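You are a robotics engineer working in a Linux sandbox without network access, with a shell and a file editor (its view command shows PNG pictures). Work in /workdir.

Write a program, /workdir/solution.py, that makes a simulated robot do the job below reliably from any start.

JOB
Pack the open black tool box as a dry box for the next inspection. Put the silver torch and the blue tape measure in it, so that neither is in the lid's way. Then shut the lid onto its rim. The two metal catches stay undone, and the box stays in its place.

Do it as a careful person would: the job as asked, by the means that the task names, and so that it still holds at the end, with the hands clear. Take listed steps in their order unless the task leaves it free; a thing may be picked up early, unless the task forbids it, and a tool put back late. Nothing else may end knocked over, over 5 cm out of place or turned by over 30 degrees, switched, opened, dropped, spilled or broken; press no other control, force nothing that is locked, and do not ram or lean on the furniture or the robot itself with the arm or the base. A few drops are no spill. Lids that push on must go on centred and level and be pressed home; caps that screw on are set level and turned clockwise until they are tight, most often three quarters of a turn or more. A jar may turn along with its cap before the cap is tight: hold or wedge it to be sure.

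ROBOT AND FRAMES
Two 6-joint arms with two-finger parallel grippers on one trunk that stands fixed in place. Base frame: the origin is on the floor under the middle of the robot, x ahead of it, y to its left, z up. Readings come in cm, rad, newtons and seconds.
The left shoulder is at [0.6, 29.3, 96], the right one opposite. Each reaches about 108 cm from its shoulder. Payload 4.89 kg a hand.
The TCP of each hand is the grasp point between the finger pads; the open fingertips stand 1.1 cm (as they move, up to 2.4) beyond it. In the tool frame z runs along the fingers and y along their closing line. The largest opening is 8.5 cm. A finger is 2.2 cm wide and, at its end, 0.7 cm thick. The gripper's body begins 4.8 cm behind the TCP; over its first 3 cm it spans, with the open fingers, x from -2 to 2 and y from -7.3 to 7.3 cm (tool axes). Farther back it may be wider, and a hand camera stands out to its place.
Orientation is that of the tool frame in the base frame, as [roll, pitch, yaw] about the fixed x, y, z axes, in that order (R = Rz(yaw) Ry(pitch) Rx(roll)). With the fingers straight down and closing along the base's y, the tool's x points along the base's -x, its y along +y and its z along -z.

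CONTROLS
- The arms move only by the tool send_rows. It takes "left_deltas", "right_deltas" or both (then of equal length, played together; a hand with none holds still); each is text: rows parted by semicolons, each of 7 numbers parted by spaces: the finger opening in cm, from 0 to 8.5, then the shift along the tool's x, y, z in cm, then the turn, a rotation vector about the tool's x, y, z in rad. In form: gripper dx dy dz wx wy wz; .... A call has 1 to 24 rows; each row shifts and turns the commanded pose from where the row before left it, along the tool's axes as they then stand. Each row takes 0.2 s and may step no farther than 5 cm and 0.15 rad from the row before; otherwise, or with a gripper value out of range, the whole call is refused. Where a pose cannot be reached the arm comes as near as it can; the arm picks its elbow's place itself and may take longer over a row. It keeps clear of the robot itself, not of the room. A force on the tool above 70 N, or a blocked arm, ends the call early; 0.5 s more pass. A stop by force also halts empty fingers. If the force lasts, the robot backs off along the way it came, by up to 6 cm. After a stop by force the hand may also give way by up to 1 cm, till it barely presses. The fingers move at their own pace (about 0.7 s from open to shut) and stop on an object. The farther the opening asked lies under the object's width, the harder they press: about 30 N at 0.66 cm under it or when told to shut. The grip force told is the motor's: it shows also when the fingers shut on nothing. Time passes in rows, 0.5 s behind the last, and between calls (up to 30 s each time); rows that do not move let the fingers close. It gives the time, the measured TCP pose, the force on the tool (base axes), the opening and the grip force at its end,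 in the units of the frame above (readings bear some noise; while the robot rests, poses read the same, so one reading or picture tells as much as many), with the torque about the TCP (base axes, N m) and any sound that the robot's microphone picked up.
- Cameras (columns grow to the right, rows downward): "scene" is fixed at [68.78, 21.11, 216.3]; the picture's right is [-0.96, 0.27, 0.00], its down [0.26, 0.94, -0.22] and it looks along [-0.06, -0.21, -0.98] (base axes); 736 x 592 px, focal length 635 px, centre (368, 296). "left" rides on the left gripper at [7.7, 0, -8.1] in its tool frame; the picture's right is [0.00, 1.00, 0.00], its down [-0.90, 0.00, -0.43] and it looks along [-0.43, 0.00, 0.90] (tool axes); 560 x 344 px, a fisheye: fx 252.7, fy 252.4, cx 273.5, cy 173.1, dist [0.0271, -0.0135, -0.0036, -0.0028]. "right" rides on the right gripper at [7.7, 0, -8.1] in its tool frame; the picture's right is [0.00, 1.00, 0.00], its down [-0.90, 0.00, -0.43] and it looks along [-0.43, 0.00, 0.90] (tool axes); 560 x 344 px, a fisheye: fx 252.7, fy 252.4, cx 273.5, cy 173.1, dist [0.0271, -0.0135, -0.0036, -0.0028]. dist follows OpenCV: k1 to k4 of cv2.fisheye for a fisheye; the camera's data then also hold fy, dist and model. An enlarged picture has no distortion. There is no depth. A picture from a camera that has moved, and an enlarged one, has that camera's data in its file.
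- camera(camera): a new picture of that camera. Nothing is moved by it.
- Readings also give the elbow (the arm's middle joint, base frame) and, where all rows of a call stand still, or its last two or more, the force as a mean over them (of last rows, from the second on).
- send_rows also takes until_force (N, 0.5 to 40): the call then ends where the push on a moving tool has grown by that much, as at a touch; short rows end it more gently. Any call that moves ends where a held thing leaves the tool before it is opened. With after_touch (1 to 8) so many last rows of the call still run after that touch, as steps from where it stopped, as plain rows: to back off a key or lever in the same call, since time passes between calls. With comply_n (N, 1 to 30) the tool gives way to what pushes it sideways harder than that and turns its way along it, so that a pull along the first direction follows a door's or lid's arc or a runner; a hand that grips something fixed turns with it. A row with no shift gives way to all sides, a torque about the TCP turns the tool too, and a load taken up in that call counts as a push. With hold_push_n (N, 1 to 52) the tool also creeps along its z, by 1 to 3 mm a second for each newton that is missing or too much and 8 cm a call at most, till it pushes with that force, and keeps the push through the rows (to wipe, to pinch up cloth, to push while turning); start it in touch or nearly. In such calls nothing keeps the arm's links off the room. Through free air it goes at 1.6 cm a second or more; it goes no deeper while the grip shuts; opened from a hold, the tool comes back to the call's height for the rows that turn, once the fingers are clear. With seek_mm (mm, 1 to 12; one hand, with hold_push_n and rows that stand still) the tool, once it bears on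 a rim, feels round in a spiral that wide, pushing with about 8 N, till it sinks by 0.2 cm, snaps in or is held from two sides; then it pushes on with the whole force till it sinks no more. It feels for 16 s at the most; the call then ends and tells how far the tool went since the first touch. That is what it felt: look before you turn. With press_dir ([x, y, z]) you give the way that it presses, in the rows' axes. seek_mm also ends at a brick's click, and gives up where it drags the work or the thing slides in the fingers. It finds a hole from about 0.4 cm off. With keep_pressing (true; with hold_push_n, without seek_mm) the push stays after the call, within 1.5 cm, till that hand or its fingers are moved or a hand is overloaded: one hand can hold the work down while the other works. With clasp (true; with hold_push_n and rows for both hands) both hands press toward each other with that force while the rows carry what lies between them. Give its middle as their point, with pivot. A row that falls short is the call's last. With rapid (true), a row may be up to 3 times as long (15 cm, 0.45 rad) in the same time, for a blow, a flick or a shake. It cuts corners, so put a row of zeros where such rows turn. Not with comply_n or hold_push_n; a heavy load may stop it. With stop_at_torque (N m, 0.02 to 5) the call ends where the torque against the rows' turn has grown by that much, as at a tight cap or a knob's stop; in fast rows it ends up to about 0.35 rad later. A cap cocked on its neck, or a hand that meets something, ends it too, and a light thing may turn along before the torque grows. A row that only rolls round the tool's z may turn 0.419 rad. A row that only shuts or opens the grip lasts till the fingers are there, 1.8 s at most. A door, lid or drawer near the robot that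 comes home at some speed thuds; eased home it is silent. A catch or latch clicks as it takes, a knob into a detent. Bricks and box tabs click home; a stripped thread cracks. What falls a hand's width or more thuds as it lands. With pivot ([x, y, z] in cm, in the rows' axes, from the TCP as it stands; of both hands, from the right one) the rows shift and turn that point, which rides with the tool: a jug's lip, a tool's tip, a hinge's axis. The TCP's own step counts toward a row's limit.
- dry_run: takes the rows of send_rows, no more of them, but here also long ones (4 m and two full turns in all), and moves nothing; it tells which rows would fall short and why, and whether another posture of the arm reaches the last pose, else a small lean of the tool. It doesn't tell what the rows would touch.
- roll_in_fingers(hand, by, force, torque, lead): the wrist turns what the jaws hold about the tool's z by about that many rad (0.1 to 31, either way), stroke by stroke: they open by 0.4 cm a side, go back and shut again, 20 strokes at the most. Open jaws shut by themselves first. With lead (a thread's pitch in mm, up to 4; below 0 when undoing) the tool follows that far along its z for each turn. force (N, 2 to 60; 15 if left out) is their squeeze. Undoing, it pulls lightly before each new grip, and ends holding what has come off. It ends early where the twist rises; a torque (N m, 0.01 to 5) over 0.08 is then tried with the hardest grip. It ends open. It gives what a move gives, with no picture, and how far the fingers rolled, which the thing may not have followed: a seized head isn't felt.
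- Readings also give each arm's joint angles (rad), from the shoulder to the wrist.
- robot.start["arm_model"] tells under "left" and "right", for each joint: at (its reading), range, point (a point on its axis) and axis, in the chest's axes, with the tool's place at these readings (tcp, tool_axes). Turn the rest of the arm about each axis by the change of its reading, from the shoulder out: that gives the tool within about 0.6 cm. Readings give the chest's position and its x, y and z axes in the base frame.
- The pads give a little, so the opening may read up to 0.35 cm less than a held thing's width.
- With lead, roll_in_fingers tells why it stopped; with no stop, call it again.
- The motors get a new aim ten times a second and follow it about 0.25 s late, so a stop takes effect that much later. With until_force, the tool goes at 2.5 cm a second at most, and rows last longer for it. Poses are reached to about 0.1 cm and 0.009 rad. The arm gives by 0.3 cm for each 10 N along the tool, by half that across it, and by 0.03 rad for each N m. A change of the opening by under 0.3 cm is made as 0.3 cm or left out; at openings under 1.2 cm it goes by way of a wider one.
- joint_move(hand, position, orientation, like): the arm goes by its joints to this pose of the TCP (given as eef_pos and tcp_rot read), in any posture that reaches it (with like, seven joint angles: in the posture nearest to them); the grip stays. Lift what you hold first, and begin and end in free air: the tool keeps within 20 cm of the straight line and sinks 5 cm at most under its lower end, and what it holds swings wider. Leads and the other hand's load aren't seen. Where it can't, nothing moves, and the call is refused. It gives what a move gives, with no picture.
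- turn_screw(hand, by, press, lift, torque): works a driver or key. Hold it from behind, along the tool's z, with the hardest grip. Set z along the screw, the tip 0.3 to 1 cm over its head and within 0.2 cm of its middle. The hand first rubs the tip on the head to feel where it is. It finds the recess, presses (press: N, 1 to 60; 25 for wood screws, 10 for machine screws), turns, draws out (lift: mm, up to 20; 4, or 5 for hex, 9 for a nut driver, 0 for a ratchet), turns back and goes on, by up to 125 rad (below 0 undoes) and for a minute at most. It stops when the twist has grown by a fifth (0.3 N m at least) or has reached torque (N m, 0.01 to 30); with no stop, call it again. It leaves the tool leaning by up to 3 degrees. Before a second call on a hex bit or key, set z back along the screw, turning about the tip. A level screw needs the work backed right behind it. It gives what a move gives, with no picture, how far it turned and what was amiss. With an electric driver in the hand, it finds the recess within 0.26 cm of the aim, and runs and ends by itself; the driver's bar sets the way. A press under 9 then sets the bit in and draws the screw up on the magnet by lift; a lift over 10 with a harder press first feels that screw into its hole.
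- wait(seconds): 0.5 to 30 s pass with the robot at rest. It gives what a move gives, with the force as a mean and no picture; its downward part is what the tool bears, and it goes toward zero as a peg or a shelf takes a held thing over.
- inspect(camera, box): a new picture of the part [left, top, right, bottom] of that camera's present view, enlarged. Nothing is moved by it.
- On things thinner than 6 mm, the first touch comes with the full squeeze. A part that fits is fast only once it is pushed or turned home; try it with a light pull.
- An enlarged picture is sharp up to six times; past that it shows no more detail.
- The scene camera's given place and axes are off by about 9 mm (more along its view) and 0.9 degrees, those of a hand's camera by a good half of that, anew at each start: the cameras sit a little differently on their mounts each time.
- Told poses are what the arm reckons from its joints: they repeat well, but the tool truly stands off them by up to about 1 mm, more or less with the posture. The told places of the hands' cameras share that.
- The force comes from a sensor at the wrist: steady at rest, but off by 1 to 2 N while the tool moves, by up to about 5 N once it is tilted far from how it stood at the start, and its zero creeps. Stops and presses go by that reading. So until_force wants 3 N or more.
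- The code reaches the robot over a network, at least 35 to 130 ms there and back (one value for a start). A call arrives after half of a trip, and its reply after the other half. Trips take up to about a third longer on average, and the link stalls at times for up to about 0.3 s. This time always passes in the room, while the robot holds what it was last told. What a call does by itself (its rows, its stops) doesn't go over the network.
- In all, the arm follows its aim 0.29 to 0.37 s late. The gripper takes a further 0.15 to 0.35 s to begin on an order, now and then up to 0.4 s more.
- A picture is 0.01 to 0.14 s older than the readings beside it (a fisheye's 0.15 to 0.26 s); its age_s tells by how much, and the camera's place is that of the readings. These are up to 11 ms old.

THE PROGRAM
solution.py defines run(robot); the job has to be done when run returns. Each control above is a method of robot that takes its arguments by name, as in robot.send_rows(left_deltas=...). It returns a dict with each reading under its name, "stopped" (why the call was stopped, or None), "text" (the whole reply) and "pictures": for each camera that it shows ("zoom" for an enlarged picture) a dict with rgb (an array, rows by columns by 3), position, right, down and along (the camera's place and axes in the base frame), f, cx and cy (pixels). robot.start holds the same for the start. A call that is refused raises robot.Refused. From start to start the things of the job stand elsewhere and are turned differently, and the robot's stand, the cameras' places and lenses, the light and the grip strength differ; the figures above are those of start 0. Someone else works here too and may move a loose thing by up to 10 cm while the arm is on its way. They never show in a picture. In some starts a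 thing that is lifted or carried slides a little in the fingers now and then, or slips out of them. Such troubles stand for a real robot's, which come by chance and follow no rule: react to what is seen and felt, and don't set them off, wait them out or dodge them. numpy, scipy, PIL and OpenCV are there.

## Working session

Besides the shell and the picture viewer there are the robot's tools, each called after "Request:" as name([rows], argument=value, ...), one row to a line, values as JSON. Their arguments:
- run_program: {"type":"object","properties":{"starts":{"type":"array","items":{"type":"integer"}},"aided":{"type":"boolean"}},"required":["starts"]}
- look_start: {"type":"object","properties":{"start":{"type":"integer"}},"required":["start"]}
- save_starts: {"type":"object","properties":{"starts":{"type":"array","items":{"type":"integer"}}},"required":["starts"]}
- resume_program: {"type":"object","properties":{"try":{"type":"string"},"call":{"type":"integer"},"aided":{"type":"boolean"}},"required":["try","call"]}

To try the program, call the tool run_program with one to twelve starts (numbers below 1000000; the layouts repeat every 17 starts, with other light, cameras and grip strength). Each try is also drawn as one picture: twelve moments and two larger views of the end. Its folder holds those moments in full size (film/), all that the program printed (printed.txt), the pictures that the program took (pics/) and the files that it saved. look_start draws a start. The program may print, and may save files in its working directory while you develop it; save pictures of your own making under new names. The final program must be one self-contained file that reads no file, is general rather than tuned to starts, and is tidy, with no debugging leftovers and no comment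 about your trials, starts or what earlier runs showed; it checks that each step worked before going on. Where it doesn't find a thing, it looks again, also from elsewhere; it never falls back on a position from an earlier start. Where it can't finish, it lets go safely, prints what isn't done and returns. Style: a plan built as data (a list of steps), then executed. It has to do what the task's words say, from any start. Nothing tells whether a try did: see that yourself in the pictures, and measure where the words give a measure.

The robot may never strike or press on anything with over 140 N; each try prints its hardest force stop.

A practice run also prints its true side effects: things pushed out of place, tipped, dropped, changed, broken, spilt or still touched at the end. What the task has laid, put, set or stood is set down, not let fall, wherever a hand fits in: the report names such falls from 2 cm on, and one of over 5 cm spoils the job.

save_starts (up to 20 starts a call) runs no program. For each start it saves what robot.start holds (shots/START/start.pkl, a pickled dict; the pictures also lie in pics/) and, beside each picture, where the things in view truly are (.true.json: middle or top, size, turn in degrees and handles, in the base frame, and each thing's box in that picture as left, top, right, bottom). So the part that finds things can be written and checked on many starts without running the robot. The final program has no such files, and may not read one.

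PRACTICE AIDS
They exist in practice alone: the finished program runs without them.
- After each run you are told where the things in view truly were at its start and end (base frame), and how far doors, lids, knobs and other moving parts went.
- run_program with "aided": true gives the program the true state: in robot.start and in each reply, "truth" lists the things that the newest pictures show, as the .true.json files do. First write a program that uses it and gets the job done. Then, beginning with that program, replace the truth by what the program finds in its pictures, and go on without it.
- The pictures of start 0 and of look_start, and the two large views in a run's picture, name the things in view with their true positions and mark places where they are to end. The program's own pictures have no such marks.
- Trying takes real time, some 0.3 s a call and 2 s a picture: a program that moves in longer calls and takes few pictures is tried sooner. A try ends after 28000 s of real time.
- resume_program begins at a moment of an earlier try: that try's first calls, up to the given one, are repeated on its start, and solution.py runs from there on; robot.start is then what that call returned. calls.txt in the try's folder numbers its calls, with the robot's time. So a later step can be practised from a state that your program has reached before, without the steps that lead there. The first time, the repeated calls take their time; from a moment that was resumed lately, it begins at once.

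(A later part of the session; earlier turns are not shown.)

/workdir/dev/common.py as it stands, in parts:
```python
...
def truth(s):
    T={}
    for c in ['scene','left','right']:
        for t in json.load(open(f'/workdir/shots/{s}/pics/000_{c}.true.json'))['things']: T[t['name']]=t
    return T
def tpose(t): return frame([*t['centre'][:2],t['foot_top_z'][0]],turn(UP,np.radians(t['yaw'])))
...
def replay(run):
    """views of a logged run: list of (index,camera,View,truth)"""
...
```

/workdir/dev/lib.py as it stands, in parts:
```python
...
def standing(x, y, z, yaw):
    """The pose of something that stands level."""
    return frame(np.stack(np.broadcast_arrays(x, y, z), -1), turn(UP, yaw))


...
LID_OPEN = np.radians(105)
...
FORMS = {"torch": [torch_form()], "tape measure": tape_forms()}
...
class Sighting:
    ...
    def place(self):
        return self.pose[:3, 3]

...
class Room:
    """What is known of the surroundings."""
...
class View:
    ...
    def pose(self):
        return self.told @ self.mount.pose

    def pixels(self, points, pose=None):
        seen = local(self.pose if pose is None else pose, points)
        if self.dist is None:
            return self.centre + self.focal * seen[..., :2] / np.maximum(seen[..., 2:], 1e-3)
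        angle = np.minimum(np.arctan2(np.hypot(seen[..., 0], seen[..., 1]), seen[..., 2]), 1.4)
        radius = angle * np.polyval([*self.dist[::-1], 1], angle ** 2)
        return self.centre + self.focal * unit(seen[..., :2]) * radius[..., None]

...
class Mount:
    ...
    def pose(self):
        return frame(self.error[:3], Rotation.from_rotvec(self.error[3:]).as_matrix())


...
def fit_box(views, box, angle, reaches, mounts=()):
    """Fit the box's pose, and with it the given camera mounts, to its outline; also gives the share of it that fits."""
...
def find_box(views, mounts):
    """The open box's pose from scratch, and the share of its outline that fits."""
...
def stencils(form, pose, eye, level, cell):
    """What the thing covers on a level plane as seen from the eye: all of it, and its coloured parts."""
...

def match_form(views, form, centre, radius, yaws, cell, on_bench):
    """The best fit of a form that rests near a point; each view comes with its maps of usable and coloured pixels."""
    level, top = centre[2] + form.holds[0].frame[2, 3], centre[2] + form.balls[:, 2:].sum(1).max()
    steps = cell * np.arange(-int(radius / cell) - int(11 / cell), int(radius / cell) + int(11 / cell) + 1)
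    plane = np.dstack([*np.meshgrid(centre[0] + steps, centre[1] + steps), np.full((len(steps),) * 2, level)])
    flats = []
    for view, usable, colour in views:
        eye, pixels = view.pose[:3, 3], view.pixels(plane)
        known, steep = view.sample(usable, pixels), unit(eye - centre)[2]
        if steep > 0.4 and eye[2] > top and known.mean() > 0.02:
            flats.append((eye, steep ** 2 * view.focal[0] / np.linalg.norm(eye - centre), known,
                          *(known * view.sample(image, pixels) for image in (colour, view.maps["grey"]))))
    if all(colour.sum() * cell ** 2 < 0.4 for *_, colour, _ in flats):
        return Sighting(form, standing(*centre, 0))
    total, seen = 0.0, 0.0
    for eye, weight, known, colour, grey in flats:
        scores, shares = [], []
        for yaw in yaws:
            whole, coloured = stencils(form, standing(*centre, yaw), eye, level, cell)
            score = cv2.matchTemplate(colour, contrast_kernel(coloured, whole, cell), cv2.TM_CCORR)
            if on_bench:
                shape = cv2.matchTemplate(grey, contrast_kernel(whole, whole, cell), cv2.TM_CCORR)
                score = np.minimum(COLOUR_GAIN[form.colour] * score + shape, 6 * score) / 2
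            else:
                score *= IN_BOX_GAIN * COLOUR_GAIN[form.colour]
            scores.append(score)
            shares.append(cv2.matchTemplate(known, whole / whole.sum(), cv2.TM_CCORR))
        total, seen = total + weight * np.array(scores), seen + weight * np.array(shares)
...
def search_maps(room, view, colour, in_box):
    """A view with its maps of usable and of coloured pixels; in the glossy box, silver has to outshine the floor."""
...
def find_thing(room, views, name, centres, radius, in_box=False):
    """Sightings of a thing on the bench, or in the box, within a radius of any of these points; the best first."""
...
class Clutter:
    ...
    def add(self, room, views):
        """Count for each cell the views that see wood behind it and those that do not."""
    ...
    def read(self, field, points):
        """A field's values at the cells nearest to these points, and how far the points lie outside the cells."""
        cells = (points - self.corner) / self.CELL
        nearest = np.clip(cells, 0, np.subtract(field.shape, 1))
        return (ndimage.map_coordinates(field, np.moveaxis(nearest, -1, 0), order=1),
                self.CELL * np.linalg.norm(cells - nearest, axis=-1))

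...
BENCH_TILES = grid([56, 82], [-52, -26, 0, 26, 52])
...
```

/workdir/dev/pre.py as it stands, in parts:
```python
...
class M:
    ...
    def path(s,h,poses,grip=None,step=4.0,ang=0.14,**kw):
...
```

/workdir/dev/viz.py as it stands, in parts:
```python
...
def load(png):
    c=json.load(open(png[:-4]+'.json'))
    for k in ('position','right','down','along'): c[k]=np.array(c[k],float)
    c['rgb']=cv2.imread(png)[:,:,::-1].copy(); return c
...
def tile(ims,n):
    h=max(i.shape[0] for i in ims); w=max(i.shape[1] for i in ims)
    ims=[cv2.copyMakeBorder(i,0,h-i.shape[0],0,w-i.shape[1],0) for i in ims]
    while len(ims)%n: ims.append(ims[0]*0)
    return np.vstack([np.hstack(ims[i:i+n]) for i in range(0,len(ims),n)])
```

View /workdir/view/a.png

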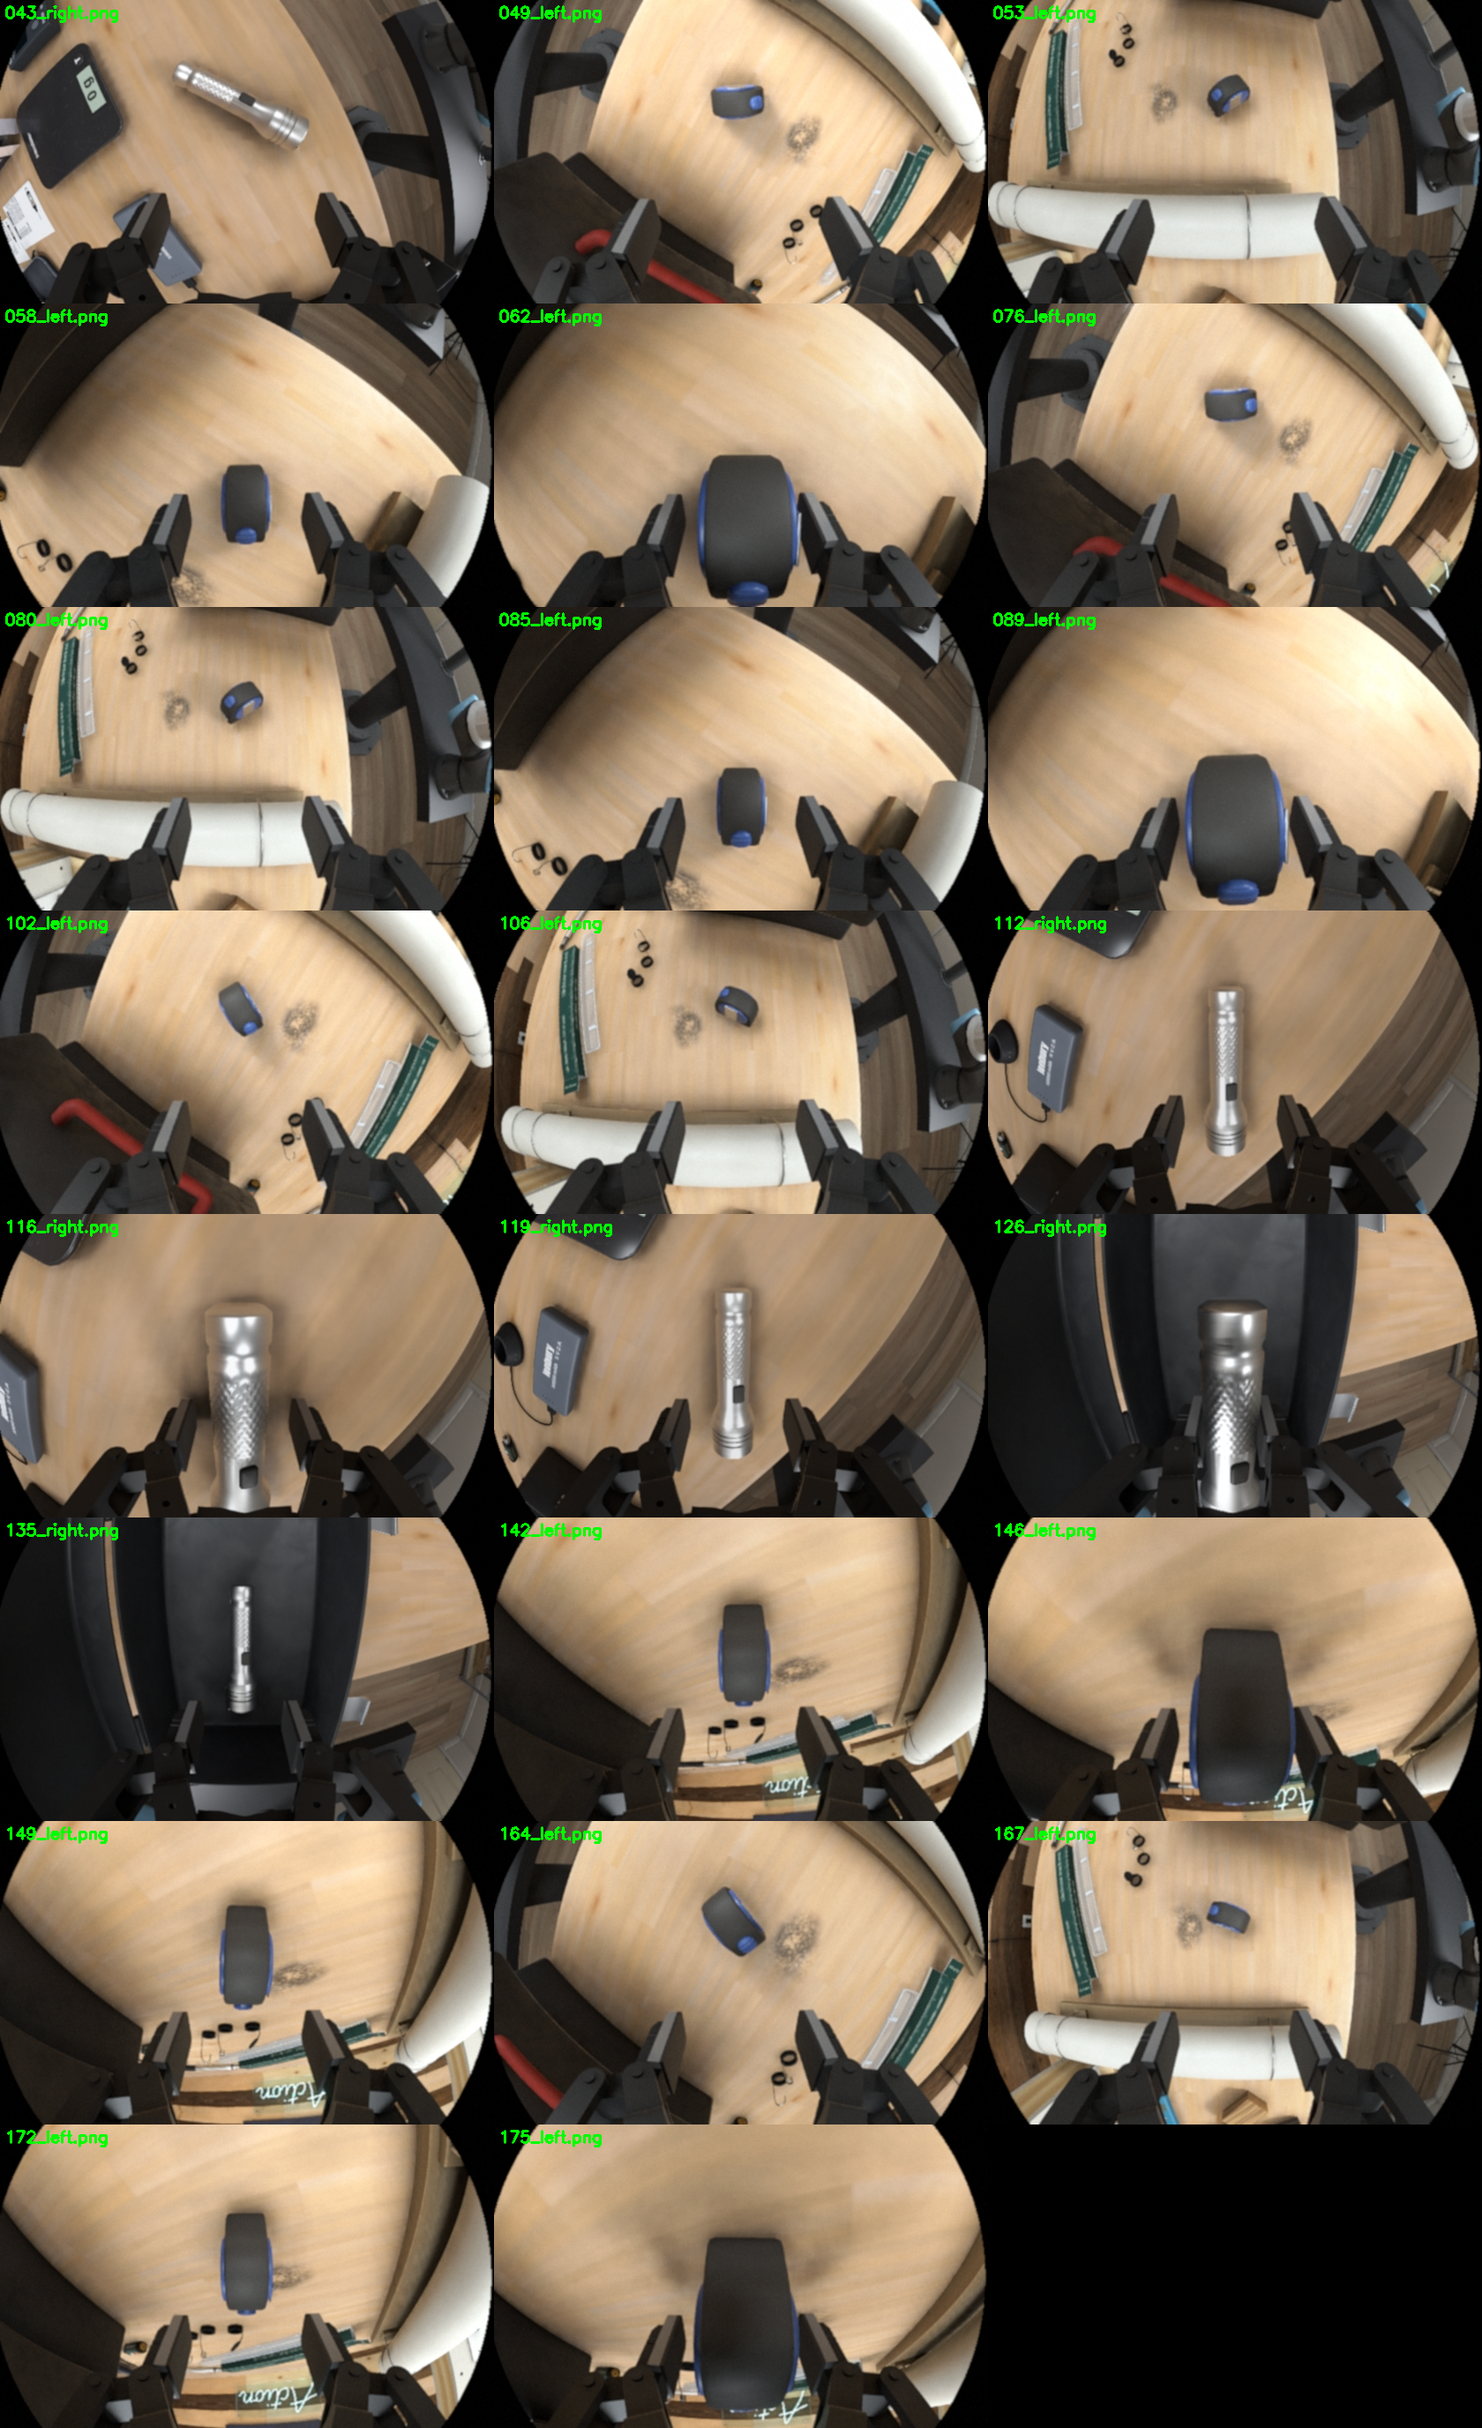

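```bash
cd /workdir; cat runs/045_start512/trace.txt; awk '{printf "%s%.1f ", substr($4,1,1), $2-p; p=$2; if (NR%40==0) print ""}' runs/044_start511/calls.txt; echo; cd dev; python - <<'E'
import glob,cv2,json,numpy as np
from viz import tile
fs=[f for f in sorted(glob.glob('/workdir/runs/044_start511/pics/*.png')) if 'scene' not in f and int(f.split('/')[-1][:3])>175]
ims=[]
for f in fs:
    j=json.load(open(f[:-3]+'json'))
    if j['position'][2]<118:
        im=cv2.resize(cv2.imread(f)[:,60:500],(264,206),interpolation=cv2.INTER_AREA); cv2.putText(im,f.split('/')[-1][:5],(5,20),0,0.6,(0,255,0),2); ims.append(im)
cv2.imwrite('/workdir/view/a.png',tile(ims,6))
E
```

```text
#26 measure_box [70.28  5.71 92.86] -102.9 0.83
#26 Done: find and measure the open box.
#32 locate spot torc [ 57.4 -48.6  92.9] yaw 64 form 0 score 0.86
#39 locate spot tape [ 99.6 -63.4  92.9] yaw -6 form 2 score 0.70
#39 Done: find the torch and the tape measure.
s5.1 s3.0 w1.1 c0.1 s3.7 s3.5 w1.1 c0.1 s4.4 s4.3 w1.1 c0.1 s4.9 w1.2 c0.1 s5.7 s5.5 w1.1 c0.1 s4.6 s4.3 w1.1 c0.1 s3.2 w1.1 c0.1 s9.7 w1.1 c0.1 s4.6 w1.0 c0.2 s8.5 s4.7 w1.1 c0.1 s5.6 w1.1 c0.1 s9.6 
s3.8 w1.1 c0.1 s11.6 w1.1 c0.1 s2.2 s1.8 s4.5 s2.1 s4.6 w1.1 c0.1 w1.2 c0.1 s5.3 w1.1 c0.1 s5.6 w1.1 c0.1 s9.0 s3.9 w1.1 c0.2 s11.6 w1.1 c0.1 s2.2 s3.7 s3.6 s2.1 s4.2 w1.1 c0.1 w1.1 c0.1 s5.3 w1.1 c0.1 
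s5.6 w1.2 c0.1 s13.0 s4.6 s4.5 w1.1 c0.1 s4.7 w1.1 c0.1 s2.3 w1.1 c0.1 s4.7 s1.9 s3.9 s4.9 w1.1 c0.1 w1.1 c0.1 s4.8 s4.4 s1.7 s3.3 w1.1 c0.1 s6.3 s3.3 s4.4 s4.3 w1.1 c0.2 s13.6 w1.1 c0.1 s2.2 w1.1 c0.1 
s13.5 s1.9 s3.9 s1.6 s4.3 s5.0 w1.1 c0.1 w1.2 c0.1 s5.8 w1.1 c0.1 s5.4 w1.0 c0.2 s7.6 s4.4 w1.1 c0.1 s13.0 w1.1 c0.1 s2.1 w1.1 c0.2 s13.4 s1.9 s3.8 s2.9 s4.3 s4.9 w1.2 c0.1 w1.1 c0.1 s3.6 w1.1 c0.1 s5.5 
w1.1 c0.1 s4.1 s3.6 w1.1 c0.1 s5.6 w1.1 c0.1 s4.6 w1.1 c0.1 s3.8 w1.1 c0.1 s3.8 s3.1 w1.1 c0.1 w1.2 c0.1 s3.9 w1.2 c0.1 s5.6 w1.1 c0.1 s4.0 s3.6 w1.1 c0.1 s5.6 w1.1 c0.1 s4.6 w1.1 c0.1 s3.8 w1.1 c0.1 
s6.3 s4.1 s5.9 w1.1 c0.1 s6.0 w1.1 c0.1 s2.4 w1.1 c0.1 s10.1 s1.9 s4.7 s2.1 s6.0 s3.7 w1.1 c0.1 w1.1 c0.1 s3.8 s4.5 s3.9 w1.1 c0.1 w1.1 c0.2 s5.4 w1.1 c0.1 s5.6 w1.1 c0.1 s4.9 s4.9 w1.0 c0.2 s6.0 w1.1 
c0.1 s2.4 w1.1 c0.1 s5.7 s2.3 s1.6 s6.0 s2.3 s5.0 w1.1 c0.1 w1.1 c0.1 s5.3 w1.1 c0.1 s5.6 w1.1 c0.1 s5.2 s4.8 w1.1 c0.1 s5.8 w1.1 c0.1 s2.5 w1.1 c0.1 s5.9 s1.9 s4.0 s1.1 s2.3 s4.8 w1.1 c0.1 w1.2 c0.1 
s5.6 w1.1 c0.1 s5.4 w1.1 c0.1 s5.3 s4.7 w1.1 c0.1 s10.4 w1.0 c0.2 s2.2 s2.5 s4.5 s2.3 s4.8 w1.2 c0.1 w1.1 c0.1 s5.6 w1.1 c0.1 s5.4 w1.1 c0.1 s6.9 s4.5 s4.8 w1.1 c0.1 s6.9 w1.1 c0.1 s2.2 s1.8 s5.6 s2.1 
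s5.5 w1.1 c0.1 w1.2 c0.1 s5.5 w1.1 c0.2 s5.3 w1.1 c0.1 s6.0 s5.1 w1.1 c0.1 s5.6 w1.1 c0.1 s2.1 s4.3 s4.7 s4.5 w1.1 c0.1 w1.2 c0.1 s5.1 s4.9 s1.9 s3.7 w1.1 c0.2 s5.4 s4.2 s3.9 s4.8 w1.1 c0.1 s5.2 w1.1 
c0.1 s2.8 s1.7 s5.8 s2.3 s3.9 w1.1 c0.1 w1.2 c0.1 s4.9 w1.1 c0.1 s5.6 w1.1 c0.1 s4.8 s4.8 w1.1 c0.1 s4.9 w1.1 c0.1 s2.2 s4.1 s2.9 w1.1 c0.1 w1.1 c0.1 s5.0 s4.2 s1.9 s3.3 w1.1 c0.1 s2.1 w1.1 c0.1 s2.9 
w1.1 c0.1 s4.3 w1.2 c0.1 w1.1 c0.1 s3.8 w1.1 c0.1 w1.1 c0.1 s1.4 s8.8 s7.7 s3.3 s3.3 s1.9 s2.9 w1.1 c0.1 w1.1 c0.1 s3.8 w1.1 c0.2 s4.5 s4.3 w1.1 c0.2 w1.1 c0.1 s3.7 s3.1 
```

View /workdir/view/a.png

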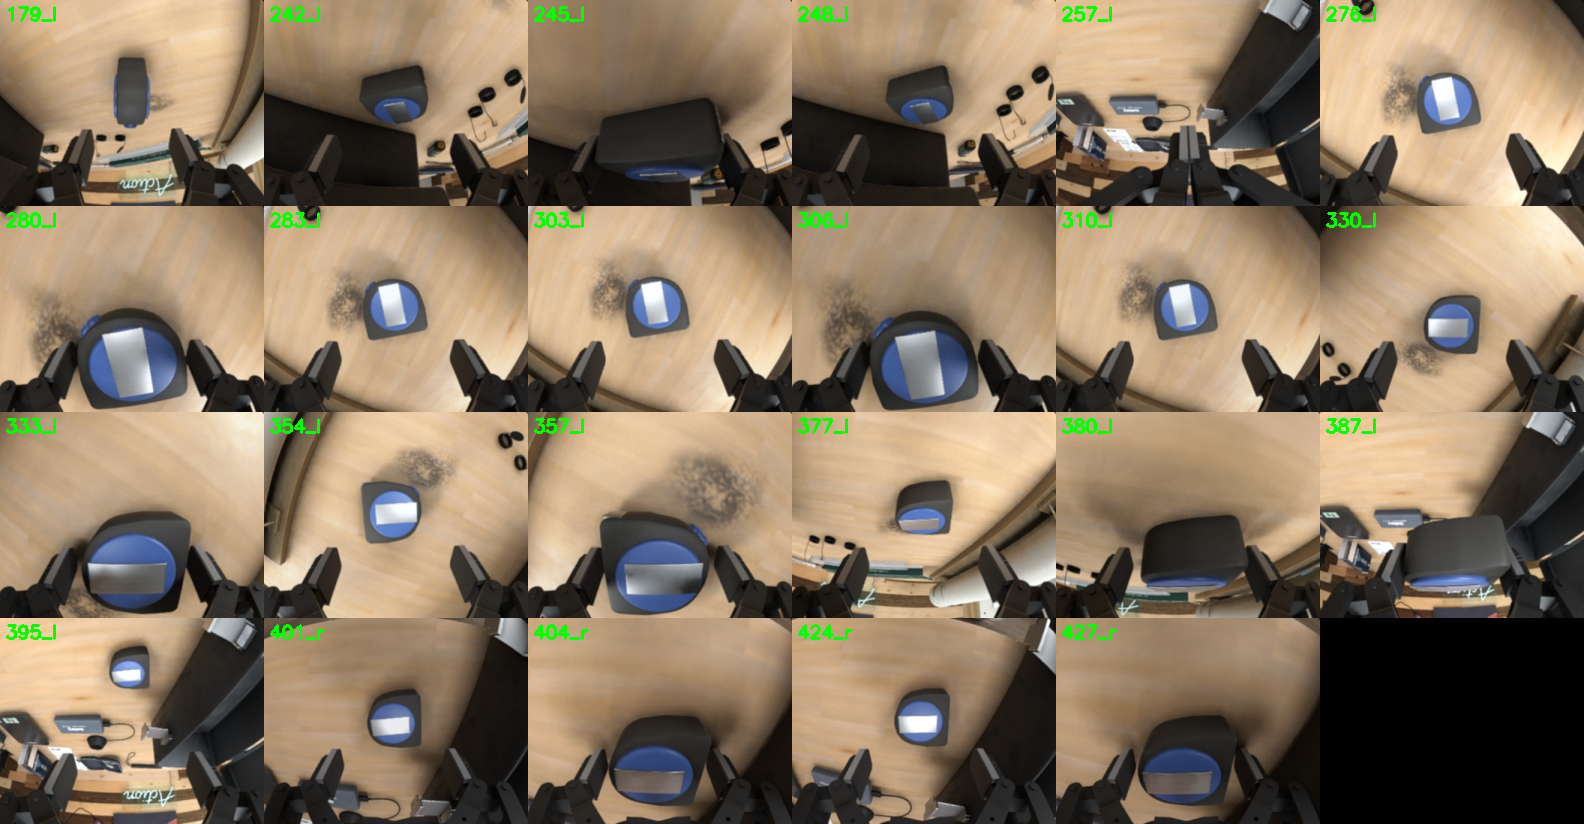

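```bash
cd /workdir/dev; cat >> common.py <<'E'
def refit(run,n=None):
    """replay a run's survey: room, survey views, all views"""
    V,M,st,log=replay(run); tr=open(glob.glob(f'/workdir/runs/{run}*/trace.txt')[0]).read()
    k=int(tr.split('#')[1].split()[0]); vs=[v for i,_,v,_ in V if i<=k]
    r=Room(); r.box,_=find_box(vs[:3],M.values()); r.box,s=fit_box(vs,r.box,LID_OPEN,(2,1.2,.6,.3,.3),M.values())
    return r,vs,V,st
E
cat > t48.py <<'E'
from common import *
from viz import tile
r,vs,V,st=refit('045_start512')
for s in find_thing(r,vs,'tape measure',BENCH_TILES,14): print(s.place,[f is s.form for f in FORMS['tape measure']].index(True),'%.2f'%s.score)
ims=[]
for i,c,v,_ in V:
    row=[]
    for p in ([56.8,43,96.3],[103,-63.4,97]):
        u=v.pixels(np.array([p]))[0]; k=max(12,int(v.focal[0]*11/np.linalg.norm(v.pose[:3,3]-p)))
        a=cv2.getRectSubPix(v.rgb[:,:,::-1].copy(),(2*k,2*k),tuple(u)); b=cv2.getRectSubPix((v.maps['blue']*v.clear).astype(np.float32),(2*k,2*k),tuple(u))
        row+=[cv2.resize(a,(130,130)),cv2.cvtColor(cv2.resize((255*b).astype(np.uint8),(130,130)),cv2.COLOR_GRAY2BGR)]
    im=np.hstack(row); cv2.putText(im,f'{i} {c}',(3,14),0,.5,(0,255,0),1); ims.append(im)
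cv2.imwrite('/workdir/view/a.png',tile(ims,3))
E
python t48.py
```

```text
[ 99.8  -65.    92.86] 2 0.55
[ 99.6  -65.    92.86] 1 0.54
[ 99.2  -64.45  92.86] 0 0.40
[56.65 43.35 92.86] 0 0.29
```

View /workdir/view/a.png

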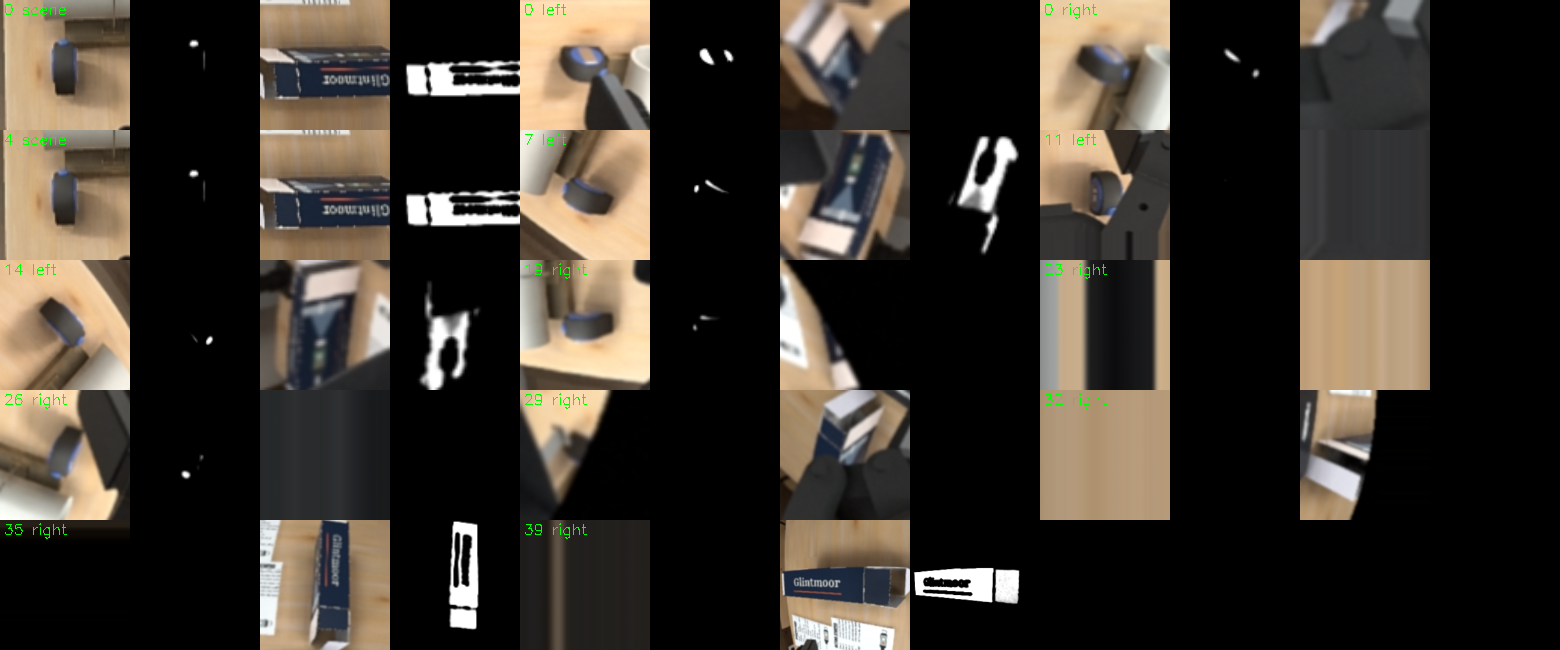

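```bash
cd /workdir; cp dev/lib.py dev/lib_v5.py; python - <<'E'
p='src/67_findthings.py'; s=open(p).read()
s=s.replace('''def match_form(''','''def without_large(colour, stencil, cell):
    """A colour map without the patches that stretch farther than a thing with this stencil could."""
    def spans(labels):
        return np.array([np.hypot(rows.stop - rows.start, columns.stop - columns.start)
                         for rows, columns in ndimage.find_objects(labels)])

    labels = ndimage.label(ndimage.binary_dilation(colour > 0.3, iterations=round(0.6 / cell)))[0]
    small = spans(labels) < spans((stencil > 0).astype(int)).max(initial=0) + 5 / cell
    return colour * np.append(True, small)[labels]


def match_form(''')
s=s.replace('''        scores, shares = [], []
''','''        scores, shares = [], []
        if form.colour == "blue":
            colour = without_large(colour, stencils(form, standing(*centre, yaws[0]), eye, level, cell)[0], cell)
''')
open(p,'w').write(s)
E
dev/build.sh; cd dev; python t48.py | head; cat > t49.py <<'E'
# margins between true and false matches: survey, scene alone, and single near views
from common import *
import os,re
part=int(sys.argv[1]); out=[]
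runs=sorted({os.path.basename(os.path.dirname(p)) for p in glob.glob('/workdir/runs/0*_start*/trace.txt')})
seen_s=set(); todo=[]
for run in runs[::-1]:
    s=int(run.split('start')[1]); tr=open(f'/workdir/runs/{run}/trace.txt').read()
    if s in seen_s or not re.match(r'#\d\d measure_box',tr): continue
    seen_s.add(s); todo.append((run,s))
for run,s in todo[part::2]:
    r,vs,V,st=refit(run); T=truth(s%17); line=[run]
    for name in FORMS:
        p=tpose(T[name])[:3,3]
        for views in (vs,vs[3:4]):
            vm=[search_maps(r,v,FORMS[name][0].colour,False) for v in views]
            rough=[match_form(vm,f,np.array([*c,r.bench]),14,np.radians(np.arange(0,360,15)),.5,True) for c in BENCH_TILES for f in FORMS[name]]
            good=max([x.score for x in rough if np.linalg.norm(x.place-p)<3],default=0); bad=max([x for x in rough if np.linalg.norm(x.place-p)>9],key=lambda x:x.score)
            line.append('%.2f/%.2f@%3.0f,%3.0f'%(good,bad.score,*bad.place[:2]))
    print(*line,flush=True)
E
(python t49.py 0 > /tmp/a0 & python t49.py 1 > /tmp/a1; wait); cat /tmp/a0 /tmp/a1
```

```text
[ 99.8  -65.    92.86] 2 0.55
[ 99.6  -65.    92.86] 1 0.54
[56.65 43.35 92.86] 0 0.29
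[ 97.8  -64.85  92.86] 0 -0.01
045_start512 0.70/0.35@ 62,-40 0.71/0.36@ 46,-20 0.21/0.24@ 96,-65 0.20/0.32@ 96,-65
043_start33 0.59/0.34@ 79,-60 0.59/0.35@ 80, 54 0.50/0.00@ 90, 46 0.31/0.00@ 42, 62
043_start315 0.58/0.32@ 84,-35 0.59/0.41@ 45,-11 0.56/0.00@ 63,-14 0.56/0.00@ 50, 16
043_start311 0.75/0.32@ 88,-38 0.73/0.40@ 78,-38 0.54/0.00@ 82,-39 0.55/0.00@ 48, 40
043_start25 0.69/0.41@ 96, -4 0.72/0.32@ 96, -5 0.47/0.00@ 93,-65 0.49/0.00@ 82,-40
043_start18 0.67/0.31@ 81,-42 0.70/0.46@ 78, 48 0.59/0.00@ 87, 38 0.66/0.00@ 72, 50
029_start36 0.72/0.36@ 62,-40 0.73/0.32@ 62,-40 0.26/0.16@ 96,-66 0.27/0.26@ 96,-66
029_start20 0.67/0.43@ 70,-20 0.70/0.38@ 80,-64 0.59/0.00@ 70, 16 0.57/0.00@ 45, 30
028_start22 0.77/0.35@ 80,-64 0.76/0.34@ 80,-64 0.55/0.00@ 60, 12 0.56/0.00@ 52, 40
027_start112 0.63/0.29@ 81,-32 0.66/0.44@ 66, 60 0.52/0.00@ 90,-66 0.52/0.00@ 56,-52
022_start17 0.58/0.19@ 65, 54 0.61/0.28@ 72, 62 0.61/0.00@ 86, 38 0.58/0.00@ 77, 38
021_start3 0.66/0.34@ 70,-20 0.69/0.28@ 50, -8 0.60/0.00@ 64, 32 0.60/0.00@ 42, 30
020_start9 0.52/0.31@ 80,-60 0.54/0.40@ 88, 60 0.58/0.00@ 65,-14 0.60/0.00@ 56, 16
017_start58 0.64/0.30@ 80,-59 0.68/0.37@ 81, 54 0.57/0.00@ 82,-38 0.56/0.00@ 52, 44
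017_start48 0.68/0.34@ 80,-41 0.71/0.71@ 79, 47 0.53/0.00@ 88, 64 0.52/0.00@ 74,-65
017_start46 0.76/0.32@ 76,-36 0.78/0.33@ 76,-36 0.43/0.14@ 95,-66 0.54/0.17@ 95,-66
017_start42 0.69/0.31@ 96, -4 0.73/0.41@ 90, 48 0.49/0.00@ 80, 26 0.48/0.00@ 60, 65
017_start39 0.75/0.33@ 79,-64 0.75/0.34@ 80,-42 0.53/0.00@ 62, 14 0.53/0.00@ 70, 66
016_start50 0.60/0.35@ 67, 54 0.60/0.61@ 67, 53 0.53/0.00@ 92, 47 0.32/0.00@ 68, 63
016_start43 0.63/0.32@ 84,-35 0.58/0.34@ 60, 60 0.58/0.00@ 64,-13 0.57/0.00@ 48, 12
043_start332 0.56/0.36@ 92, -1 0.56/0.31@ 61, 63 0.61/0.00@ 62, -8 0.85/0.00@ 44, 18
043_start328 0.77/0.33@ 80,-64 0.76/0.37@ 80,-64 0.50/0.00@ 46, 48 0.57/0.00@ 50, 40
043_start313 0.64/0.30@ 84,-37 0.68/0.31@ 90, 60 0.59/0.00@ 82,-38 0.59/0.00@ 44, 42
043_start306 0.56/0.21@ 65, 53 0.57/0.30@ 73, 60 0.65/0.00@ 78, 39 0.67/0.00@ 78, 38
043_start21 0.56/0.34@ 74,-40 0.56/0.54@ 72, 48 0.47/0.00@ 74,-42 0.51/0.00@ 86,-42
039_start219 0.63/0.30@ 84,-38 0.66/0.36@ 60, 58 0.42/0.00@ 96, 19 0.46/0.00@ 82,-64
029_start32 0.66/0.29@ 84,-38 0.77/0.68@ 66, 52 0.42/0.00@ 68,-64 0.42/0.00@ 80,-61
028_start26 0.61/0.33@ 68,-24 0.61/0.37@ 90, 64 0.57/0.00@ 60, -3 0.62/0.00@ 52, 17
028_start102 0.57/0.16@ 59, 42 0.60/0.27@ 72, 54 0.56/0.00@ 68, 12 0.53/0.00@ 94, 38
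024_start109 0.64/0.43@ 79,-60 0.69/0.40@ 78,-59 0.59/0.00@ 82,-38 0.60/0.00@ 48, 42
022_start0 0.58/0.16@ 72, 58 0.59/0.20@ 64, 32 0.53/0.00@ 68, 15 0.48/0.00@ 77, 36
021_start10 0.69/0.34@ 79,-55 0.73/0.30@ 84,-30 0.53/0.01@ 88,-66 0.60/0.00@ 56,-52
020_start49 0.60/0.32@ 84,-38 0.60/0.30@ 84,-38 0.35/0.00@ 70, 12 0.41/0.00@ 92, 43
017_start52 0.67/0.43@ 67, 49 0.71/0.80@ 67, 48 0.48/0.00@ 96,-38 0.56/0.00@ 80,-66
017_start47 0.65/0.26@ 66, 22 0.66/0.74@ 68, 42 0.61/0.00@ 92, 60 0.53/0.00@ 96,-41
017_start45 0.72/0.46@ 76,-38 0.75/0.45@ 66, 47 0.60/0.07@ 96,-66 0.58/0.10@ 96,-65
017_start40 0.64/0.28@ 87, 26 0.65/0.34@ 66, 48 0.44/0.00@ 96, 56 0.47/0.00@ 82, 64
017_start37 0.68/0.41@ 96, -4 0.70/0.33@ 81,-41 0.58/0.00@ 92,-66 0.50/0.00@ 82,-66
016_start44 0.66/0.37@ 80,-54 0.68/0.30@ 82,-30 0.53/0.00@ 90,-66 0.61/0.00@ 56,-52
016_start41 0.63/0.30@ 79,-59 0.67/0.38@ 78, 52 0.49/0.00@ 82,-38 0.49/0.00@ 52, 43
```

```bash
cd /workdir && wc -l src/*.py solution.py && md5sum solution.py dev/final_v5.py && cat src/67_findthings.py
```

```text
    25 src/00_head.py
    91 src/10_geometry.py
   161 src/20_shapes.py
   110 src/30_arm.py
   169 src/40_room.py
   200 src/50_grasp.py
   116 src/55_lid.py
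   123 src/60_view.py
   114 src/65_findbox.py
   106 src/67_findthings.py
    65 src/68_clutter.py
   117 src/70_body.py
    56 src/75_eyes.py
   333 src/80_job.py
  1786 solution.py
  3572 total
9f4c2827df009ac2b045eb71e5f465e9  solution.py
56e7e06ad61d47a86e2da563f382696c  dev/final_v5.py
# ---------------------------------------------------------------- finding the torch and the tape measure

COLOUR_GAIN = {"silver": 1.0, "blue": 1.6}
IN_BOX_GAIN = 1.5     # nothing else in the box could be taken for one of the things


def stencils(form, pose, eye, level, cell):
    """What the thing covers on a level plane as seen from the eye: all of it, and its coloured parts."""
    middle = int(11 / cell)
    whole, coloured = np.zeros((2, 2 * middle + 1, 2 * middle + 1), np.uint8)
    parts = [(placed(pose, corners), paint) for corners, paint in form.parts]
    for corners, paint in sorted(parts, key=lambda part: -np.linalg.norm(part[0].mean(0) - eye)):
        flat = eye[:2] + (corners[:, :2] - eye[:2]) * (level - eye[2]) / (corners[:, 2:] - eye[2])
        hull = cv2.convexHull(np.round(16 * ((flat - pose[:2, 3]) / cell + middle)).astype(np.int32))
        cv2.fillConvexPoly(whole, hull, 255, cv2.LINE_AA, 4)
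        cv2.fillConvexPoly(coloured, hull, 255 * paint, cv2.LINE_AA, 4)
    return whole / np.float32(255), coloured / np.float32(255)


def contrast_kernel(inside, whole, cell):
    """Weights that reward a colour on `inside` and punish it in a band round the whole thing."""
    away = cell * cv2.distanceTransform((whole < 0.5).astype(np.uint8), cv2.DIST_L2, 3)
    band = (1 - whole) * ramp(away, 2.2, 1.0)
    return inside / max(inside.sum(), 5 / cell ** 2) - 1.3 * band / max(band.sum(), 1)


def without_large(colour, stencil, cell):
    """A colour map without the patches that stretch farther than a thing with this stencil could."""
    def spans(labels):
        return np.array([np.hypot(rows.stop - rows.start, columns.stop - columns.start)
                         for rows, columns in ndimage.find_objects(labels)])

    labels = ndimage.label(ndimage.binary_dilation(colour > 0.3, iterations=round(0.6 / cell)))[0]
    small = spans(labels) < spans((stencil > 0).astype(int)).max(initial=0) + 5 / cell
    return colour * np.append(True, small)[labels]


def match_form(views, form, centre, radius, yaws, cell, on_bench):
    """The best fit of a form that rests near a point; each view comes with its maps of usable and coloured pixels."""
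    level, top = centre[2] + form.holds[0].frame[2, 3], centre[2] + form.balls[:, 2:].sum(1).max()
    steps = cell * np.arange(-int(radius / cell) - int(11 / cell), int(radius / cell) + int(11 / cell) + 1)
    plane = np.dstack([*np.meshgrid(centre[0] + steps, centre[1] + steps), np.full((len(steps),) * 2, level)])
    flats = []
    for view, usable, colour in views:
        eye, pixels = view.pose[:3, 3], view.pixels(plane)
        known, steep = view.sample(usable, pixels), unit(eye - centre)[2]
        if steep > 0.4 and eye[2] > top and known.mean() > 0.02:
            flats.append((eye, steep ** 2 * view.focal[0] / np.linalg.norm(eye - centre), known,
                          *(known * view.sample(image, pixels) for image in (colour, view.maps["grey"]))))
    if all(colour.sum() * cell ** 2 < 0.4 for *_, colour, _ in flats):
        return Sighting(form, standing(*centre, 0))
    total, seen = 0.0, 0.0
    for eye, weight, known, colour, grey in flats:
        scores, shares = [], []
        if form.colour == "blue":
            colour = without_large(colour, stencils(form, standing(*centre, yaws[0]), eye, level, cell)[0], cell)
        for yaw in yaws:
            whole, coloured = stencils(form, standing(*centre, yaw), eye, level, cell)
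            score = cv2.matchTemplate(colour, contrast_kernel(coloured, whole, cell), cv2.TM_CCORR)
            if on_bench:
                shape = cv2.matchTemplate(grey, contrast_kernel(whole, whole, cell), cv2.TM_CCORR)
                score = np.minimum(COLOUR_GAIN[form.colour] * score + shape, 6 * score) / 2
            else:
                score *= IN_BOX_GAIN * COLOUR_GAIN[form.colour]
            scores.append(score)
            shares.append(cv2.matchTemplate(known, whole / whole.sum(), cv2.TM_CCORR))
        total, seen = total + weight * np.array(scores), seen + weight * np.array(shares)
    score = total / np.maximum(seen, 0.7 * max(flat[1] for flat in flats))
    which, row, column = np.unravel_index(np.argmax(score), score.shape)
    offset = cell * (np.array([column, row, 0]) - np.array([1, 1, 0]) * int(radius / cell))
    return Sighting(form, standing(*(centre + offset), yaws[which]), float(score.max()))


def search_maps(room, view, colour, in_box):
    """A view with its maps of usable and of coloured pixels; in the glossy box, silver has to outshine the floor."""
    usable, coloured = view.into_box(room) if in_box else view.beside_box(room), view.maps[colour]
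    if in_box and colour == "silver" and usable.any():
        light = view.maps["light"]
        coloured = coloured * ramp(light / max(np.percentile(light[usable > 0], 80), 0.1), 1.1, 1.5)
    return view, usable, coloured


def find_thing(room, views, name, centres, radius, in_box=False):
    """Sightings of a thing on the bench, or in the box, within a radius of any of these points; the best first."""
    views = [search_maps(room, view, FORMS[name][0].colour, in_box) for view in views]
    ground, yaws = room.bench + WALL * in_box, np.radians(np.arange(0, 360, 15))
    rough = [match_form(views, form, np.array([*centre[:2], ground]), radius, yaws, 0.5, not in_box)
             for centre in centres for form in FORMS[name]]
    all_round, nearby = np.radians(np.arange(0, 360, 12)), np.radians(grid([0, 180], np.arange(-8, 9, 2)).sum(1))
    found = []
    for seen in sorted(rough, key=lambda seen: -seen.score)[:4]:
        for reach, turns, cell in ((3, all_round, 0.35), (1.2, nearby, 0.2)):
            seen = match_form(views, seen.form, seen.place, reach, yaw_of(seen.pose) + turns, cell, not in_box)
        found.append(seen)
    return sorted(found, key=lambda seen: -seen.score)


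def find_again(room, view, name, expected):
    """The best sighting round about an expected one; a match that agrees with it is favoured."""
    in_box, form = room.in_box(expected.place), expected.form
    same = match_form([search_maps(room, view, form.colour, in_box)], form, expected.place, 1.8,
                      yaw_of(expected.pose) + either_way(2, 4, 6, 9, 12), 0.2, not in_box)
    other = find_thing(room, [view], name, [expected.place], 13, in_box)[0]
    return same if same.score > 0.85 * other.score else other
```

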